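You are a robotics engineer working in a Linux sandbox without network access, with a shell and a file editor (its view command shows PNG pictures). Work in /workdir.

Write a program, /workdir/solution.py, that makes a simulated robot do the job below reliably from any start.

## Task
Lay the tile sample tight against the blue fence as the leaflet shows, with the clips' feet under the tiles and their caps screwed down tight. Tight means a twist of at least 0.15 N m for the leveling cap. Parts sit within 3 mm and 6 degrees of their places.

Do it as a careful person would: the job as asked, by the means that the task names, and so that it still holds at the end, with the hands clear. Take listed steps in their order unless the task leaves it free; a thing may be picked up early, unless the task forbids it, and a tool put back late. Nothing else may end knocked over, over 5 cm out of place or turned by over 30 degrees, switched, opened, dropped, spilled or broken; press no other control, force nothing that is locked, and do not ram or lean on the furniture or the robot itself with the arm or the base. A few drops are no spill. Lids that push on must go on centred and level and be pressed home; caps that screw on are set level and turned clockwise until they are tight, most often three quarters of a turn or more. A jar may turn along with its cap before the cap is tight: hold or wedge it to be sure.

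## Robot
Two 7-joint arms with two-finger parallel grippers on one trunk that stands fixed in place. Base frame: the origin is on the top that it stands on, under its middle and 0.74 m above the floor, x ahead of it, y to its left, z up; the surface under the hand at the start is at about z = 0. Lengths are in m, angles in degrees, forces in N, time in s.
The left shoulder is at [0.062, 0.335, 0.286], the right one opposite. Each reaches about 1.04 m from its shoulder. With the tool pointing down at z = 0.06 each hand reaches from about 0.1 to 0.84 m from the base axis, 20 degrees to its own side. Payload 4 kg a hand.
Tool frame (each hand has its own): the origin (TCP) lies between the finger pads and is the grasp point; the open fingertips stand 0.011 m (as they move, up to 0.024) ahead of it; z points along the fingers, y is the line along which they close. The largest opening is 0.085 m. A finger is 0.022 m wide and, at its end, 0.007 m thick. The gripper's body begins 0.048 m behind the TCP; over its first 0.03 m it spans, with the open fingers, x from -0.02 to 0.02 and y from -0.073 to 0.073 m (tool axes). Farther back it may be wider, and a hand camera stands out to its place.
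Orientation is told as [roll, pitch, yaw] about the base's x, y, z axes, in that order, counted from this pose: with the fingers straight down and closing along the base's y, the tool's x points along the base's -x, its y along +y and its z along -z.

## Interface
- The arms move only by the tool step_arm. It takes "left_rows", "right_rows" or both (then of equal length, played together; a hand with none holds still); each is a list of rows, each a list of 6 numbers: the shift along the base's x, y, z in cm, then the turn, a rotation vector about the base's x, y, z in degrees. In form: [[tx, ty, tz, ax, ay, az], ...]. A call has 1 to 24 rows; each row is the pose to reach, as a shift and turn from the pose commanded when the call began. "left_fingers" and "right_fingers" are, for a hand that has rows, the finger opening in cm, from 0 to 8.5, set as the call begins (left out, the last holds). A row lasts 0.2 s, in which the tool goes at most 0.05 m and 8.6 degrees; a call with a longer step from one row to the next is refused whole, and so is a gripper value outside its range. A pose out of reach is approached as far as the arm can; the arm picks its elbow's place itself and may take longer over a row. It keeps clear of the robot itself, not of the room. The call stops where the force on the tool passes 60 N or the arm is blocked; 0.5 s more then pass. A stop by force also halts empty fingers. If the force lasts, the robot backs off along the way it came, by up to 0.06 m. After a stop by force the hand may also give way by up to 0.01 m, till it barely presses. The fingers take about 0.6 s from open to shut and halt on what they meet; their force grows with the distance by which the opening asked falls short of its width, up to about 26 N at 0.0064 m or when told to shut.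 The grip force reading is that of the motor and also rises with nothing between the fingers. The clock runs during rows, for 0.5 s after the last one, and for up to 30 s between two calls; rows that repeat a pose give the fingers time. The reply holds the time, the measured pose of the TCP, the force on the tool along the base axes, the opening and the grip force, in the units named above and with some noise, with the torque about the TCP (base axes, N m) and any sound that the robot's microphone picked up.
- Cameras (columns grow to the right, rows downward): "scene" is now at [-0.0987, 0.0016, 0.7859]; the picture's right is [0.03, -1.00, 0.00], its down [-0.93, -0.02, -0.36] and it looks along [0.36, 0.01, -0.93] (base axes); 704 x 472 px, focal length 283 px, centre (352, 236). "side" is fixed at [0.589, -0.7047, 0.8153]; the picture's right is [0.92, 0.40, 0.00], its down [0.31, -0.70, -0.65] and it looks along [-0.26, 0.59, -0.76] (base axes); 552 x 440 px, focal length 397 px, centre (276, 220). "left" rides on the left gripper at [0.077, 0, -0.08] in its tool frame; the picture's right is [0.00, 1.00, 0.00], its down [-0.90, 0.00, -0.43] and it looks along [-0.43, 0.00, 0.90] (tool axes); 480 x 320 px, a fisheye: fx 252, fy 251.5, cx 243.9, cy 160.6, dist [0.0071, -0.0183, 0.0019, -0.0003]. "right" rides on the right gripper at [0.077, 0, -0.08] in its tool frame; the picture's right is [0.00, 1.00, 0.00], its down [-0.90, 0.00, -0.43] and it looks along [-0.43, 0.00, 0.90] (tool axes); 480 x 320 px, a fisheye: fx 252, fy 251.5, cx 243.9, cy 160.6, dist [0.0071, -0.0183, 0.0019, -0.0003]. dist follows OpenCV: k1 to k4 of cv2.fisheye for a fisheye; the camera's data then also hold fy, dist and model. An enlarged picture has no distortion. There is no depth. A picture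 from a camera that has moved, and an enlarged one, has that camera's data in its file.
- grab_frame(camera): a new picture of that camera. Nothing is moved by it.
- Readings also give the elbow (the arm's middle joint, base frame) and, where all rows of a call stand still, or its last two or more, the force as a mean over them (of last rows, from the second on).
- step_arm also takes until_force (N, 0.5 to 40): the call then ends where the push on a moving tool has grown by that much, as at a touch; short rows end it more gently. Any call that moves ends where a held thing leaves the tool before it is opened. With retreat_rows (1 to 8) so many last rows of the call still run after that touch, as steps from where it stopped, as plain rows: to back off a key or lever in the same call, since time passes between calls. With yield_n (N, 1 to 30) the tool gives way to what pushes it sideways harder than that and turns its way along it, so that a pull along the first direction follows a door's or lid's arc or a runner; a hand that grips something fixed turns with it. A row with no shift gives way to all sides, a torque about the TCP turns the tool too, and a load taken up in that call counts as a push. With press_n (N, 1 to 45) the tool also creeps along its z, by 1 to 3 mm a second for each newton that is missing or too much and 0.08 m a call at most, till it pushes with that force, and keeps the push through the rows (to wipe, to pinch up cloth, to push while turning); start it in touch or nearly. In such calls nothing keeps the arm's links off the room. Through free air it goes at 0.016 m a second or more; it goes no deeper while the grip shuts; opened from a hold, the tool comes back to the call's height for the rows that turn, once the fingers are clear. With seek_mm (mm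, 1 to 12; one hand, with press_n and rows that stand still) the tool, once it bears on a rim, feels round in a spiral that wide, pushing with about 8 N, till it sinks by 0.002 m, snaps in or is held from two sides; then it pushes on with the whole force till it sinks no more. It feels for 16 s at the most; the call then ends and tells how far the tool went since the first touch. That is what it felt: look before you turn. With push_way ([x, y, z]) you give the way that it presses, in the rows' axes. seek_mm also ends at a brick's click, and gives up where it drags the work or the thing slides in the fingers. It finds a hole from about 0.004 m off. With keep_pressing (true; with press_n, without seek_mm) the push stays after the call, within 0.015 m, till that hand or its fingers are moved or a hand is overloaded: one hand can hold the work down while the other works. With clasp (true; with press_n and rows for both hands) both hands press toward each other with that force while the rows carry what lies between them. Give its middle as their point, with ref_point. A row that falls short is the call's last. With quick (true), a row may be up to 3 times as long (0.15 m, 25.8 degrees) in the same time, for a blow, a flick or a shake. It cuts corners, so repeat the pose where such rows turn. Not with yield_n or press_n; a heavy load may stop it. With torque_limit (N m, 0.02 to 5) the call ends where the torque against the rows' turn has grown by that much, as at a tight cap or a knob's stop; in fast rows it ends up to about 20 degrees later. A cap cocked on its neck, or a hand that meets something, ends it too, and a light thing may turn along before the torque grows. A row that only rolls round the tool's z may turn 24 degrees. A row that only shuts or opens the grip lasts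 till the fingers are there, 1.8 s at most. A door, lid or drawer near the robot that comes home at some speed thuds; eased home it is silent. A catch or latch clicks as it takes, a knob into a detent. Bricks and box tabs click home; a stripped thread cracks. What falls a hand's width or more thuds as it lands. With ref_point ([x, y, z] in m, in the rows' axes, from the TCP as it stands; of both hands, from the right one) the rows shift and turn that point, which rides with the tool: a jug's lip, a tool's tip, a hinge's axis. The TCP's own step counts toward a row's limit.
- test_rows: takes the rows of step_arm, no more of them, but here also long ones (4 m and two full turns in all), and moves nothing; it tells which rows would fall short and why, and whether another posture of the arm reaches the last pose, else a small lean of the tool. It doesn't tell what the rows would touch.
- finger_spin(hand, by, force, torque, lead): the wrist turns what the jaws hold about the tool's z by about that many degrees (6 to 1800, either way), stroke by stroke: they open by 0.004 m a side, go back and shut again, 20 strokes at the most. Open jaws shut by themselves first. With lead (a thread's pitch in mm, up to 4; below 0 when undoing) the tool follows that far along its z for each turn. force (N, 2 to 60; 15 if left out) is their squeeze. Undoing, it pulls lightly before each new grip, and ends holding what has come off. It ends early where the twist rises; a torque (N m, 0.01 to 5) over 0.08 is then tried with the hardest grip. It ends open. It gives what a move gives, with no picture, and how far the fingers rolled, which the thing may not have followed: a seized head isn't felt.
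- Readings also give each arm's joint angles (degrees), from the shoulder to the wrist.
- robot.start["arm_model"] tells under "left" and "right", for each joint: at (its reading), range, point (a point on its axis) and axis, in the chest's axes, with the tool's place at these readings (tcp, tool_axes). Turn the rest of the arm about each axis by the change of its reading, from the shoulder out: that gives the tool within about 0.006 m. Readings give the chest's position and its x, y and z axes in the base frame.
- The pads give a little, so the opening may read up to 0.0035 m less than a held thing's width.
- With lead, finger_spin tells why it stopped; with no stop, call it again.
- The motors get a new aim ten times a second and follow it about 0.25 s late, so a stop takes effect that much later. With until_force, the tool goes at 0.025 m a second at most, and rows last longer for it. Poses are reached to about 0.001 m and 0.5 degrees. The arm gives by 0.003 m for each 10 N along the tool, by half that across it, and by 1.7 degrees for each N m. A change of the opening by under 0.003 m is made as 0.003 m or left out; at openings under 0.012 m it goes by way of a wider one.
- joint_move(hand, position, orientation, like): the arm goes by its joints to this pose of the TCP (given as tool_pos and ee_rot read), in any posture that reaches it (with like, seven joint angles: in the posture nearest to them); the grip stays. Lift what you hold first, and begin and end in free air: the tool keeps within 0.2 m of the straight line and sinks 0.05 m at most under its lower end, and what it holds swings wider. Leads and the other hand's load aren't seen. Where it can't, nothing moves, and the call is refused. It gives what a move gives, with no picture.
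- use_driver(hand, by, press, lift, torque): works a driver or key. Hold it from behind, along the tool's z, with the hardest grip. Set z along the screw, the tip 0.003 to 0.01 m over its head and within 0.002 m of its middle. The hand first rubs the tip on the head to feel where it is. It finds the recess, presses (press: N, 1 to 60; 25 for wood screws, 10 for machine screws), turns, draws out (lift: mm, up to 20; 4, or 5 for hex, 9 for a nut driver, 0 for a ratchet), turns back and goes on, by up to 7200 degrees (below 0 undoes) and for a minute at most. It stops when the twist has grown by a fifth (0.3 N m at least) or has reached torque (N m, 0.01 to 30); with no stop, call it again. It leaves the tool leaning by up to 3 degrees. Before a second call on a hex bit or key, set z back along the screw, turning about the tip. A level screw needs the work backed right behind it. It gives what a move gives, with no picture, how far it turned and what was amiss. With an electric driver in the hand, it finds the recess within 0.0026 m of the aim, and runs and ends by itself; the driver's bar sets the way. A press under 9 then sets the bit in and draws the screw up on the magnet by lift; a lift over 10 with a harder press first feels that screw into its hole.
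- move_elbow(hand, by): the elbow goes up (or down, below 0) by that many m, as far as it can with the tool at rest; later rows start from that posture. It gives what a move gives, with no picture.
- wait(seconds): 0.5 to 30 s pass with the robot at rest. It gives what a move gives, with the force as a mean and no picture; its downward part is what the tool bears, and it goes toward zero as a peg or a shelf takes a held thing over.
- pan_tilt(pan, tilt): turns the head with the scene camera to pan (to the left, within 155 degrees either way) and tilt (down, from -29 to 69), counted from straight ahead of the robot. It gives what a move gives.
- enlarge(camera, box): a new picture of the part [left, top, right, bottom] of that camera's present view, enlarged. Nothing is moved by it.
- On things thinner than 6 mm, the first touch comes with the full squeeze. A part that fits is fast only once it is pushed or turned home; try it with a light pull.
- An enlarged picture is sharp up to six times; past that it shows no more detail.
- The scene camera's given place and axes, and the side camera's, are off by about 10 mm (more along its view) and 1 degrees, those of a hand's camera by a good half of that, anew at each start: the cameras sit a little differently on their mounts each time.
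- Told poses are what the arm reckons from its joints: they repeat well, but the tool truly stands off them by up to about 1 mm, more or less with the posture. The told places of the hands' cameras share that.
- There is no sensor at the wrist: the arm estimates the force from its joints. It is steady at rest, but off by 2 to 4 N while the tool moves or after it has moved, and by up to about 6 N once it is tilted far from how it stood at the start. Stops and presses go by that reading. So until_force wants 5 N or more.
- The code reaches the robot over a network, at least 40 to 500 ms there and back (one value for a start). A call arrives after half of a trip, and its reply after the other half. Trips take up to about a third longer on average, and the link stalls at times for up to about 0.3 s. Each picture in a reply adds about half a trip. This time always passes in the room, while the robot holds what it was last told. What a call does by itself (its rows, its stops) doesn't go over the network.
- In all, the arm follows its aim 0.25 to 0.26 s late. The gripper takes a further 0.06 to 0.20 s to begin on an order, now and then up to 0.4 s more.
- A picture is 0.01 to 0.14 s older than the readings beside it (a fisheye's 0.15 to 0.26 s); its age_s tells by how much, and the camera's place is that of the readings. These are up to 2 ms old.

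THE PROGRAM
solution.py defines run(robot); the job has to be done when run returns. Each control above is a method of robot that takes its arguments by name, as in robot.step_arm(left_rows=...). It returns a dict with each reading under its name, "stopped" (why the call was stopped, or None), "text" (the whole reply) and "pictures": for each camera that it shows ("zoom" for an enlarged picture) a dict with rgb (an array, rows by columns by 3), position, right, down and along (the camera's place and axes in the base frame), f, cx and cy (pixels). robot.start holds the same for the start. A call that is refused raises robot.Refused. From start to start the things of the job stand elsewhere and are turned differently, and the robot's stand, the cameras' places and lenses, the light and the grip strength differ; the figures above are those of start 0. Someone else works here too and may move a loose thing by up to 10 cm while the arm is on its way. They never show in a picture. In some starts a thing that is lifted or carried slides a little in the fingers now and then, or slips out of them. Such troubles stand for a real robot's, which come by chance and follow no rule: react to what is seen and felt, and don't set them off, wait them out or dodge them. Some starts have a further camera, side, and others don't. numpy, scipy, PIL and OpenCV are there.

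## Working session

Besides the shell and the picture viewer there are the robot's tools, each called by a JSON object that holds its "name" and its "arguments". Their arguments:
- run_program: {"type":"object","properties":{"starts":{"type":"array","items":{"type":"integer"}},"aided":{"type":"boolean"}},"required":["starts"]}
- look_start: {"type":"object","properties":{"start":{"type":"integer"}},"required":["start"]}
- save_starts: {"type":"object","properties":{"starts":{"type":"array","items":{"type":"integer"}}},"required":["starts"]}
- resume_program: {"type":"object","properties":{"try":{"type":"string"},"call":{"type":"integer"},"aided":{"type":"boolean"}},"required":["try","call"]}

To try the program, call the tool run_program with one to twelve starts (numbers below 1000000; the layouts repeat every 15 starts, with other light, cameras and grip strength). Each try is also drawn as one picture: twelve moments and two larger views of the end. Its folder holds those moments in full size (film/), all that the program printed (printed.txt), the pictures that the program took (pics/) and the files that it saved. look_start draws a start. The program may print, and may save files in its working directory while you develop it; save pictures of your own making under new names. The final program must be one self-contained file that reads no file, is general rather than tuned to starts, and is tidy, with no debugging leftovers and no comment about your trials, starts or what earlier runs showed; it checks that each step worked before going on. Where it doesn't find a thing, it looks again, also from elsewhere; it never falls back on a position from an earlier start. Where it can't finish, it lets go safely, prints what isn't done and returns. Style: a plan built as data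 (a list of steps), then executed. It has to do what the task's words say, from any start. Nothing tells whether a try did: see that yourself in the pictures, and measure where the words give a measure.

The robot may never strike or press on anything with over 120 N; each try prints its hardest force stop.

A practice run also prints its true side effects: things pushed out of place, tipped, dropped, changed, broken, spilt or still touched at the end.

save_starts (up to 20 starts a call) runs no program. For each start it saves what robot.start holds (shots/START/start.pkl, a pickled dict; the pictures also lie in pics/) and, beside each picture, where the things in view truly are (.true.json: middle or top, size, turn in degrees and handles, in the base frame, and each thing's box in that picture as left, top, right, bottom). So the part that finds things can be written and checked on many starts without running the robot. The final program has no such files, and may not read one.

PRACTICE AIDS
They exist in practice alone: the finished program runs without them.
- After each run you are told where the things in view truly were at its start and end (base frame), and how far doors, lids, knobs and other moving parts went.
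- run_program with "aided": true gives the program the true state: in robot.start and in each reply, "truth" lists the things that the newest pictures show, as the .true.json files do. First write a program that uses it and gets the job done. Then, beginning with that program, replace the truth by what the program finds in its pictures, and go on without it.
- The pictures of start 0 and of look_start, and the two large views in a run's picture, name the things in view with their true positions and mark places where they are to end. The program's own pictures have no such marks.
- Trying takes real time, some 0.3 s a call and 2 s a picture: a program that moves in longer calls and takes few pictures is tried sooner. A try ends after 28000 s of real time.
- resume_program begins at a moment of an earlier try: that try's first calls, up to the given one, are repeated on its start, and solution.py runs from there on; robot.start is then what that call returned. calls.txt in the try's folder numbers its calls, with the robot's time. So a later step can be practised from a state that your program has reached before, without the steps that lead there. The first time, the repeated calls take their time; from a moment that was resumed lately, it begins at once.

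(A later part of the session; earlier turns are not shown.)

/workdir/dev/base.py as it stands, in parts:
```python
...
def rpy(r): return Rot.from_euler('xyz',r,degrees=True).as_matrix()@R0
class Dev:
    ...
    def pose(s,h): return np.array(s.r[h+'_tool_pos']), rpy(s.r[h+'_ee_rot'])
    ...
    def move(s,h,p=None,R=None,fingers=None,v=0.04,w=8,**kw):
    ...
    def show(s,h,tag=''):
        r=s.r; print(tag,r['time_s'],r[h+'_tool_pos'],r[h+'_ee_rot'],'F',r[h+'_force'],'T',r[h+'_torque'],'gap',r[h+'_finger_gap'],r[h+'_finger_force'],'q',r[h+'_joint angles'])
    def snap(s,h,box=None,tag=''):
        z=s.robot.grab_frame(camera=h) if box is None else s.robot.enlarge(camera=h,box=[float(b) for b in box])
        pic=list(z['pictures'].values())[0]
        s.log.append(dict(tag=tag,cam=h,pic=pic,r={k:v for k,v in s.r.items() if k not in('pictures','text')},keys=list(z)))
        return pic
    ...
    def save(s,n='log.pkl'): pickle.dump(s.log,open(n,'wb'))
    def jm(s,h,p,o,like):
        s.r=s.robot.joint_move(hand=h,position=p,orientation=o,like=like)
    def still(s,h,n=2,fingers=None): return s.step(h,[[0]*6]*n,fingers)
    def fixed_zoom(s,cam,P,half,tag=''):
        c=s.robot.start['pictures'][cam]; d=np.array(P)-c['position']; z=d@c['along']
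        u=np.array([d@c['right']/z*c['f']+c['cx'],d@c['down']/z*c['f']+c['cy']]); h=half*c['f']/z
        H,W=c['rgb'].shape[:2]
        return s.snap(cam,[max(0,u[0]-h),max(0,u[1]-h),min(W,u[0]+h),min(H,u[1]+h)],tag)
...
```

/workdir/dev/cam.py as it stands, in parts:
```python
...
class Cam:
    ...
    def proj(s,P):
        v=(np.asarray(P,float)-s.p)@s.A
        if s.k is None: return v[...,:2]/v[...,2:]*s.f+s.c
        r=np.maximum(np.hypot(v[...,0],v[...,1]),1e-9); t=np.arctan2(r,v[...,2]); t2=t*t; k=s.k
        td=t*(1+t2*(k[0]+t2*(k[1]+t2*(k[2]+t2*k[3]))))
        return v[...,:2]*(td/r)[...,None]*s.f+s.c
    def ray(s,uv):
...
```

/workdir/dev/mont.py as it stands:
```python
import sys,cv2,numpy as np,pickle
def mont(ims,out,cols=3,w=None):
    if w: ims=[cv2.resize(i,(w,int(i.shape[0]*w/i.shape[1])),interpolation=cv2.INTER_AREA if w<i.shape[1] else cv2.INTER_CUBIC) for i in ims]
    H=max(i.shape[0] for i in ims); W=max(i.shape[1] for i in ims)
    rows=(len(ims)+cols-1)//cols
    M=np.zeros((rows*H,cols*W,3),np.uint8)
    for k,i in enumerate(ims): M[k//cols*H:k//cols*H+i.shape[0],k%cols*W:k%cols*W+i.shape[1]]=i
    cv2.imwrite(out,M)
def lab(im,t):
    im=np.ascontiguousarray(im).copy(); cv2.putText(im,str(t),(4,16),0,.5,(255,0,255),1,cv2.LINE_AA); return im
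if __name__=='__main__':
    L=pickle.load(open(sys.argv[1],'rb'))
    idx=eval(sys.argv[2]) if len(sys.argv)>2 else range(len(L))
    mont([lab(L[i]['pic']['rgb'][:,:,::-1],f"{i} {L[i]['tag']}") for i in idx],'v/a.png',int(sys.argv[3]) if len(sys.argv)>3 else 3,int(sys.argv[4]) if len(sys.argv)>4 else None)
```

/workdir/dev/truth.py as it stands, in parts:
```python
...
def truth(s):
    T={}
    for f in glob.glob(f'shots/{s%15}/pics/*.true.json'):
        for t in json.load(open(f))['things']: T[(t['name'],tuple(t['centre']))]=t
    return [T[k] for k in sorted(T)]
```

```bash
cd /workdir
python3 - <<'E'
import pickle
for r in ('004','008','010','011','012'):
    L=pickle.load(open(f'runs/{r}_start0/log.pkl','rb')); print(r,[(i,e['tag'],e['cam'][0],e['pic']['rgb'].shape[0]) for i,e in enumerate(L)])
E
python3 dev/mont.py runs/004_start0/log.pkl "range(len(L))" 4 380
```

```text
004 [(0, 'r', 'r', 320), (1, 'clip', 'r', 480), (2, 'cap', 'r', 480), (3, 'clip', 'r', 480), (4, 'clip', 'r', 480), (5, 'cap', 'r', 480), (6, 'clip', 'r', 480), (7, 'clip', 'r', 480), (8, 'board', 'r', 320), (9, 'board', 'r', 480), (10, 'l', 'l', 320), (11, 'tile', 'l', 480), (12, 'tile', 'l', 480), (13, 'tile end', 'l', 480), (14, 'tile end', 'l', 480), (15, 'tile end', 'l', 480), (16, 'long end', 'l', 480)]
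008 [(0, 'tile look', 'l', 320), (1, 'tile held', 'l', 320), (2, 'tile held', 'l', 480), (3, 'tile over', 'l', 320), (4, 'before push', 'l', 320), (5, 'pushed', 'l', 320), (6, 'tile look', 'l', 320), (7, 'tile held', 'l', 320), (8, 'tile held', 'l', 480), (9, 'tile over', 'l', 320), (10, 'before push', 'l', 320), (11, 'pushed', 'l', 320), (12, 'row', 'l', 320), (13, 'clip look', 'r', 320), (14, 'clip look', 'r', 480), (15, 'clip held', 'r', 320), (16, 'clip held', 'r', 480), (17, 'clip over', 'r', 320), (18, 'clip over', 'r', 480), (19, 'clip in', 'r', 320), (20, 'tile look', 'l', 320), (21, 'tile held', 'l', 320), (22, 'tile held', 'l', 480), (23, 'tile over', 'l', 320), (24, 'before push', 'l', 320), (25, 'pushed', 'l', 320), (26, 'cap look', 'r', 320), (27, 'cap look', 'r', 480), (28, 'cap held', 'r', 320), (29, 'cap held', 'r', 480), (30, 'cap over', 'r', 320), (31, 'cap over', 'r', 480), (32, 'cap down', 'r', 480)]
010 [(0, 'clip over', 'r', 320), (1, 'clip over', 'r', 480), (2, 'clip down', 'r', 480), (3, 'clip in', 'r', 320), (4, 'pushed', 'l', 320), (5, 'cap over', 'r', 480), (6, 'cap over', 'r', 480), (7, 'cap down', 'r', 480)]
011 [(0, 'clip over', 'r', 320), (1, 'clip over', 'r', 480), (2, 'clip down', 'r', 480), (3, 'clip in', 'r', 320), (4, 'pushed', 'l', 320), (5, 'cap over', 'r', 480), (6, 'cap over', 'r', 480), (7, 'cap down', 'r', 480)]
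012 [(0, 'press', 'r', 480), (1, 'spin', 'r', 480), (2, 'spin', 'r', 480)]
```

View /workdir/v/a.png

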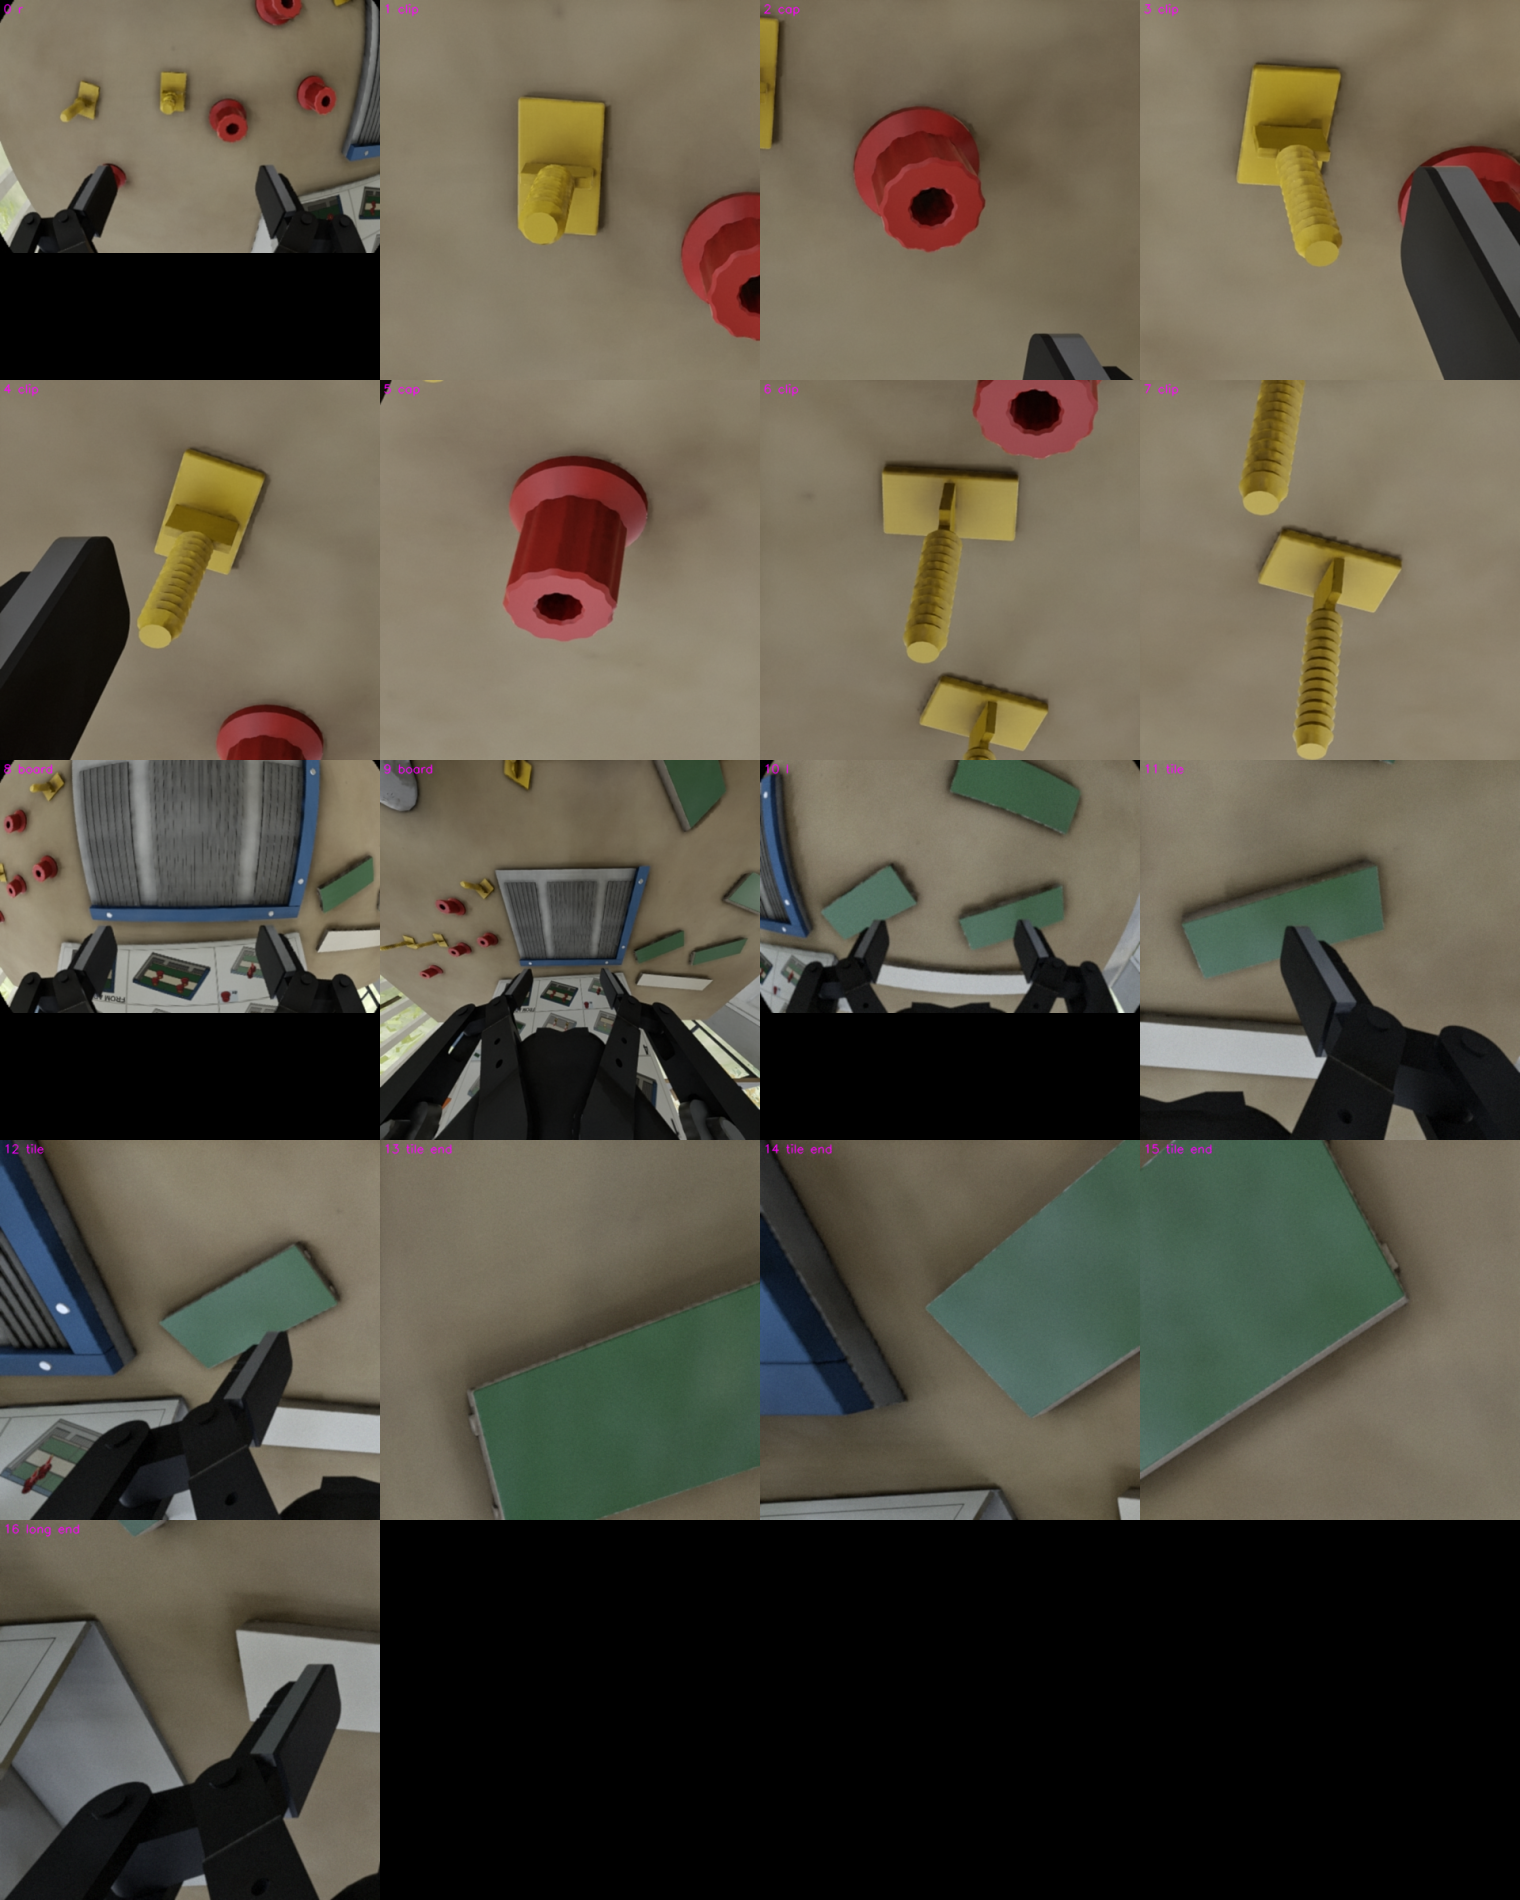

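```bash
cd /workdir; python3 dev/mont.py runs/008_start0/log.pkl "[0,1,3,4,5,7,9,12,13,15,17,19,21,23,24,25,28,30]" 3 480
```

```text
(no output)
```

View /workdir/v/a.png

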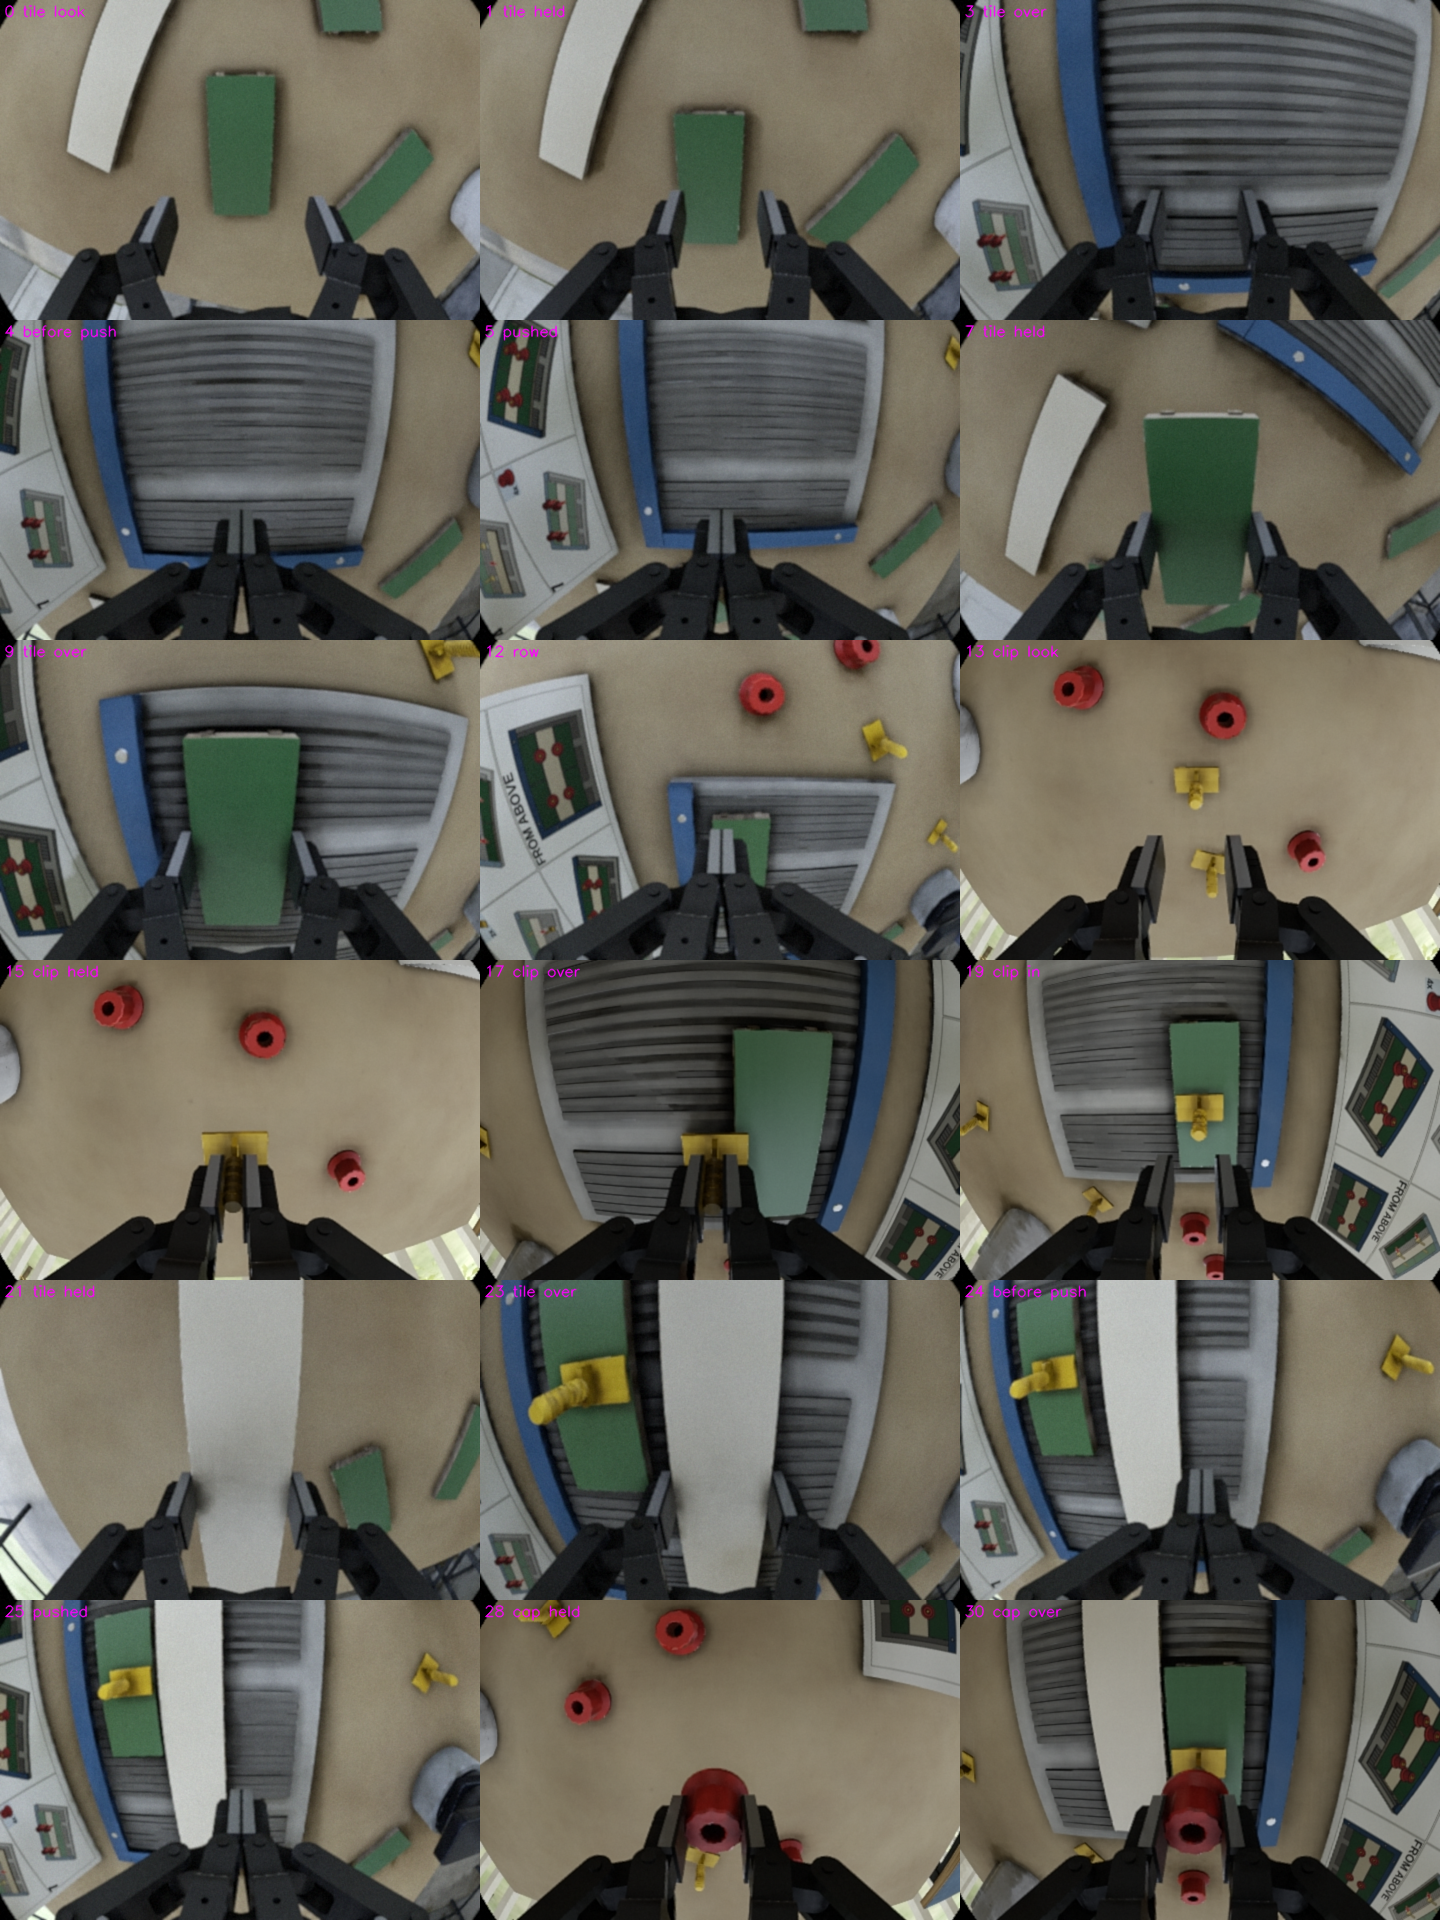

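```bash
cd /workdir; cat dev/base.py - > solution.py <<'E'
import time
def run(robot):
    d=Dev(robot); t0=time.time()
    for h,s in (('left',1),('right',-1)):
        d.move(h,d.pose(h)[0]*[1,1,0]+[0,0,.42])
        d.jm(h,[.21,s*.59,.42],[0,0,0],[-60,10,0,90,0,80,120]); d.show(h,'park'); print(d.r[h+'_elbow'],time.time()-t0)
    for pan,tilt in ((0,68),(90,68),(-90,68),(0,40),(45,68),(-45,68)):
        d.r=robot.pan_tilt(pan=pan,tilt=tilt); p=d.snap('scene',None,f'{pan} {tilt}'); print(pan,tilt,d.r['head pan, tilt'],p['position'],time.time()-t0)
        if abs(pan)!=45 and tilt==68: d.snap('side',None,f'{pan}'); d.fixed_zoom('side',[0,0,.1],.15,f'{pan}')
    d.r=robot.pan_tilt(pan=0,tilt=68)
    d.fixed_zoom('side',[.56,-.08,.13],.25,'leaflet')
    h='right'
    d.jm(h,[.10,-.22,.16],[0,-50,-50],[30,40,0,100,0,80,0]) if 0 else None
    d.jm(h,[.35,-.25,.40],[0,0,180],[10,10,0,90,0,80,0]); d.show(h,'jm'); 
    d.move(h,[.22,-.17,.15],rpy([0,0,140])@Rot.from_euler('y',0,degrees=True).as_matrix()); d.show(h,'mv')
    d.move(h,None,Rot.from_rotvec(np.radians(45)*np.array([.64,.77,0])).as_matrix()@d.pose(h)[1]); d.still(h); d.show(h,'tilt')
    for pan in (0,50,-40):
        d.r=robot.pan_tilt(pan=pan,tilt=68); d.snap(h,None,f'{pan}'); d.snap(h,[0,0,480,320],f'{pan}')
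    d.r=robot.move_elbow(hand=h,by=.3); d.show(h,'elbow'); print(d.r['text'][-300:],time.time()-t0)
    d.save()
E
```

```text
(no output)
```

{"name": "run_program", "arguments": {"starts": [0], "aided": true}}

```text
start 0: the program ran to its end; ended at 77 s after 38 calls; force stops 0; side effects: none; picture: runs/017_start0/film.png
truly, at the start (base frame, m): short green floor tile middle [0.076, 0.124, 0.005], turned -131.0 degrees; short green floor tile middle [0.235, 0.364, 0.005], turned -106.0 degrees; short green floor tile middle [0.362, 0.198, 0.005], turned -61.0 degrees; short green floor tile middle [0.378, 0.373, 0.005], turned -70.0 degrees; long cream floor tile middle [0.493, 0.304, 0.005], turned -97.0 degrees; leveling clip middle [0.07, -0.129, 0.023], turned 156.0 degrees; leveling clip middle [0.216, -0.241, 0.023], turned -148.0 degrees; leveling clip middle [0.333, -0.413, 0.023], turned -95.0 degrees; leveling clip middle [0.337, -0.501, 0.023], turned -113.0 degrees; leveling cap middle [0.331, -0.273, 0.014], turned -64.0 degrees; leveling cap middle [0.25, -0.322, 0.014], turned 96.0 degrees; leveling cap middle [0.358, -0.362, 0.014], turned -165.0 degrees; leveling cap middle [0.433, -0.493, 0.014], turned 101.0 degrees; tile leaflet middle [0.561, -0.084, 0.133], turned -86.0 degrees
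truly, at the end (base frame, m): short green floor tile middle [0.076, 0.124, 0.005], turned -131.0 degrees; short green floor tile middle [0.235, 0.364, 0.005], turned -106.0 degrees; short green floor tile middle [0.362, 0.198, 0.005], turned -61.0 degrees; short green floor tile middle [0.378, 0.373, 0.005], turned -70.0 degrees; long cream floor tile middle [0.493, 0.304, 0.005], turned -97.0 degrees; leveling clip middle [0.07, -0.129, 0.023], turned 156.0 degrees; leveling clip middle [0.216, -0.241, 0.023], turned -148.0 degrees; leveling clip middle [0.333, -0.413, 0.023], turned -95.0 degrees; leveling clip middle [0.337, -0.501, 0.023], turned -113.0 degrees; leveling cap middle [0.331, -0.273, 0.014], turned -64.0 degrees; leveling cap middle [0.25, -0.322, 0.014], turned 96.0 degrees; leveling cap middle [0.358, -0.362, 0.014], turned -165.0 degrees; leveling cap middle [0.433, -0.493, 0.014], turned 101.0 degrees; tile leaflet middle [0.561, -0.084, 0.133], turned -86.0 degrees
park 13.8 [0.2098, 0.5899, 0.4199] [0.3, 0.2, -0.1] F [-0.9, 2.0, 2.8] T [-0.2, -0.06, 0.01] gap 0.0853 0.1 q [29.2, -16.0, 68.3, 89.2, -164.7, -96.6, 40.2]
[-0.0319, 0.3919, 0.692] 9.0075843334198
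park 30.2 [0.2103, -0.5898, 0.4197] [-0.2, 0.0, 0.1] F [0.8, 1.6, -2.1] T [-0.13, 0.02, -0.06] gap 0.0853 0.1 q [29.7, -16.4, 68.4, 89.3, -164.5, -96.6, 39.8]
[-0.0331, -0.394, 0.691] 20.605058193206787
0 68 [0.0, 67.9] [-0.0973  0.      0.7869] 22.203000783920288
90 68 [90.1, 67.9] [-0.1601  0.0626  0.7868] 25.401365756988525
-90 68 [-90.0, 67.9] [-0.1601 -0.0627  0.7868] 29.023378372192383
0 40 [0.0, 40.0] [-0.0635  0.      0.8264] 31.83228087425232
45 68 [45.0, 68.0] [-0.1158  0.0442  0.7868] 33.669230937957764
-45 68 [-44.9, 68.0] [-0.1157 -0.0442  0.7868] 35.88783311843872
jm 62.8 [0.3497, -0.2497, 0.3997] [-0.1, 0.1, -180.0] F [0.3, 0.3, -2.6] T [-0.06, 0.08, -0.05] gap 0.0853 0.1 q [-6.7, -1.5, -21.0, 90.9, -0.6, 90.4, -14.3]
mv 65.3 [0.2199, -0.1707, 0.1501] [0.1, 0.0, 140.3] F [-0.4, 0.1, -0.5] T [0.05, -0.04, 0.07] gap 0.0853 0.0 q [14.5, 5.9, -32.1, 136.5, 5.0, 38.8, -90.1]
tilt 68.3 [0.2202, -0.1707, 0.1502] [0.2, -45.2, 140.0] F [0.0, 0.6, -0.6] T [-0.07, -0.1, 0.14] gap 0.0853 0.0 q [-23.1, 34.2, -35.8, 126.4, -18.3, 56.0, -38.2]
elbow 76.5 [0.2201, -0.1707, 0.1503] [0.2, -45.2, 140.0] F [0.1, 0.9, -1.0] T [-0.09, -0.06, 0.06] gap 0.0853 0.1 q [-8.1, 29.7, -14.9, 127.0, -27.6, 60.7, -25.3]
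right_joint angles: [-8.1, 29.7, -14.9, 127.0, -27.6, 60.7, -25.3]
right_elbow: [0.2639, -0.365, 0.652]
right hand out of reach, approached as far as the arm can: row 1
chest position: [0.0, 0.0001, 0.2859]
chest axes: [[1.0, 0.0, 0.0], [0.0, 1.0, 0.0], [0.0, 0.0, 1.0]]
head pan, tilt: [-40.0, 68.0] 60.67750787734985
```

```bash
cd /workdir; python3 dev/mont.py runs/017_start0/log.pkl "range(len(L))" 4 480
```

```text
(no output)
```

View /workdir/v/a.png

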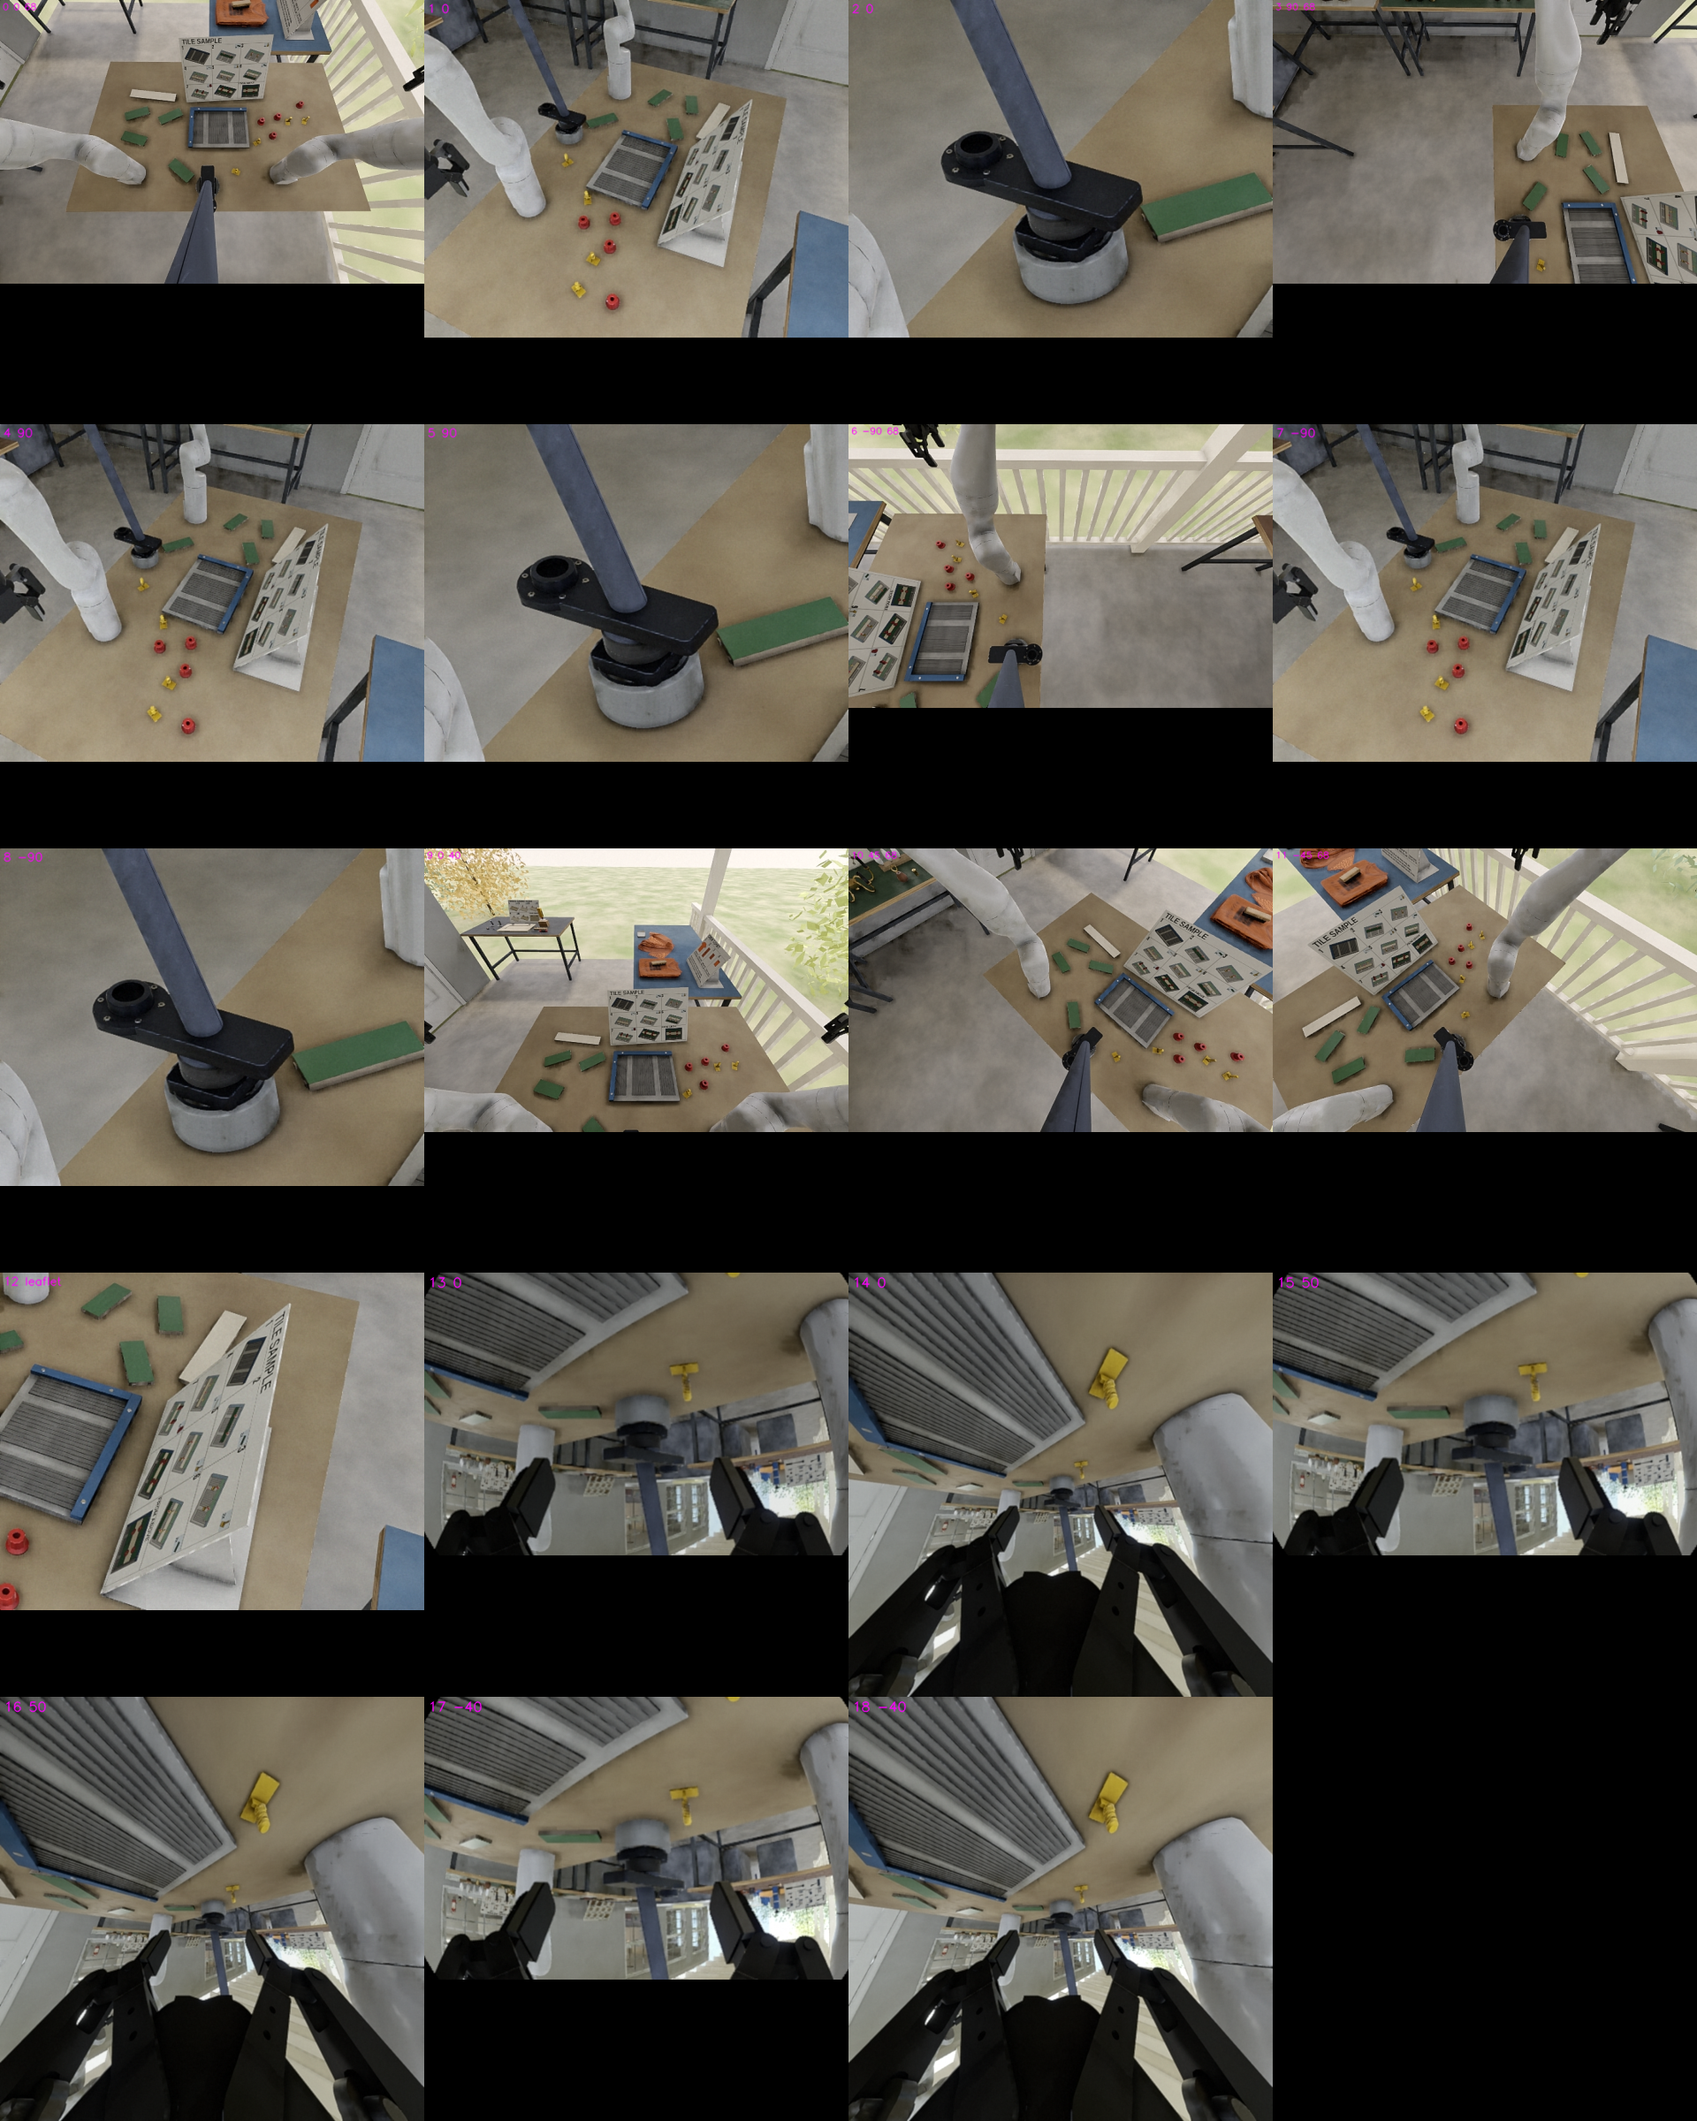

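```bash
cd /workdir; cat > dev/t.py <<'E'
import sys; sys.path.insert(0,'dev')
from cam import *; from mont import *; from truth import *
L=pickle.load(open('runs/017_start0/log.pkl','rb'))
c=Cam(L[2]['pic']); k=L[2]['pic']['rgb'].shape[1]/431.25
def hit(c,uv,y):
    d=c.ray(np.array(uv,float)); return (c.p+d*(y-c.p[1])/d[1]).round(3)
print(L[2]['pic']['rgb'].shape)
for n,p,y in [('pole base',(1069,180),0),('pole top',(983,0),0),('front r top',(1142,218),-.025),('front l top',(1160,190),.025),('rear',(958,150),0),('ring',(992,145),0),('ped front bottom',(1085,308),-.045),('ped l',(1031,268),-0.01),('ped r',(1146,268),0.01)]:
    print(n,hit(c,((p[0]-862.5)*k,p[1]*k),y))
c=Cam(L[1]['pic']); k=552/431.25
for p in [(572,110),(521,0)]: print(hit(c,((p[0]-431.25)*k,p[1]*k),0))
mont([cv2.resize(L[0]['pic']['rgb'][20:200,260:500,::-1],None,fx=4,fy=4,interpolation=cv2.INTER_CUBIC),L[12]['pic']['rgb'][:,:,::-1]],'v/a.png',2)
E
python3 dev/t.py
```

```text
(440, 552, 3)
pole base [-0.012  0.     0.087]
pole top [-0.057  0.     0.254]
front r top [ 0.078 -0.025  0.094]
front l top [0.065 0.025 0.082]
rear [-0.131  0.     0.082]
ring [-0.089  0.     0.101]
ped front bottom [ 0.011 -0.045 -0.022]
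ped l [-0.074 -0.01  -0.034]
ped r [ 0.047  0.01  -0.006]
[-0.013  0.     0.111]
[-0.104 -0.     0.466]
```

View /workdir/v/a.png

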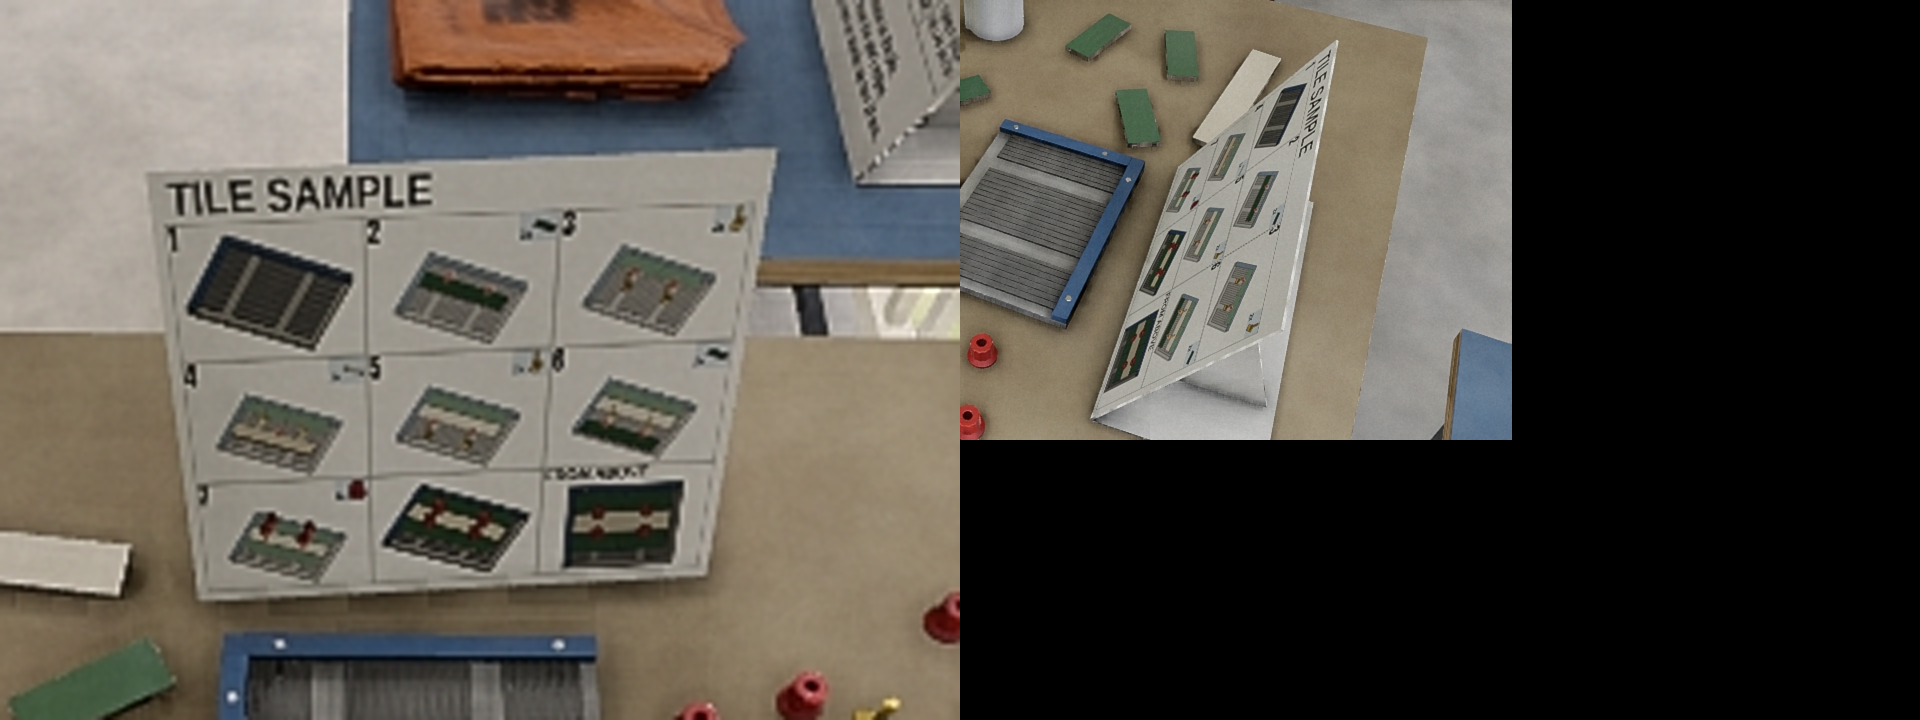

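```bash
cd /workdir; cat > dev/t.py <<'E'
import sys; sys.path.insert(0,'dev')
from cam import *; from mont import *; from truth import *
for s in range(15):
    d=pickle.load(open(f'shots/{s}/start.pkl','rb'))
    for cam in ('scene','left','right'):
        pic=d['pictures'][cam]; c=Cam(pic); im=cv2.blur(pic['rgb'],(3,3)).astype(float); H,W=im.shape[:2]
        th=json.load(open(glob.glob(f'shots/{s}/pics/*{cam}.true.json')[0]))['things']
        P=np.array([t['centre'] for t in truth(s) if 'leaf' not in t['name']]); w=np.random.dirichlet(np.ones(len(P))*.15,2000); Q=w@P; Q[:,2]=0
        q=c.proj(Q).round().astype(int); ok=(q[:,0]>0)&(q[:,1]>0)&(q[:,0]<W)&(q[:,1]<H); col=im[q[ok,1],q[ok,0]]
        col=col[(col[:,0]>col[:,2]*1.12)&(col[:,0]>50)]
        if len(col)<20: continue
        tb=np.median(col,0); f=lambda v:'%5.2f %5.2f %5.2f'%(np.log(v[0]/v[1])-np.log(tb[0]/tb[1]),np.log(v[2]/v[1])-np.log(tb[2]/tb[1]),np.log(v.sum()/tb.sum()))
        out=f'{s:2d} {cam[0]} {tb.astype(int)} {np.log(tb[0]/tb[1]):.2f} {np.log(tb[2]/tb[1]):.2f}'
        for k in ('green','cream'):
            v=[]
            for t in th:
                if k in t['name']:
                    b=t['box']; x,y=(b[0]+b[2])//2,(b[1]+b[3])//2
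                    if 0<x<W and 0<y<H and im[y,x].sum()>150: v.append(im[y,x])
            if k=='green': v=[x for x in v if x[0]<x[1]*.95]; v=sorted(v,key=lambda x:-x[0]/x[1])[:1]
            out+=f' |{k[0]} '+(f(v[0]) if v else ' '*17)
        print(out)
E
python3 dev/t.py
```

```text
 0 s [122 105  81] 0.15 -0.26 |g -0.43 -0.05 -0.32 |c -0.10  0.17  0.45Traceback (most recent call last):
  File "/workdir/dev/t.py", line 18, in <module>
    b=t['box']; x,y=(b[0]+b[2])//2,(b[1]+b[3])//2
      ~^^^^^^^
KeyError: 'box'
```

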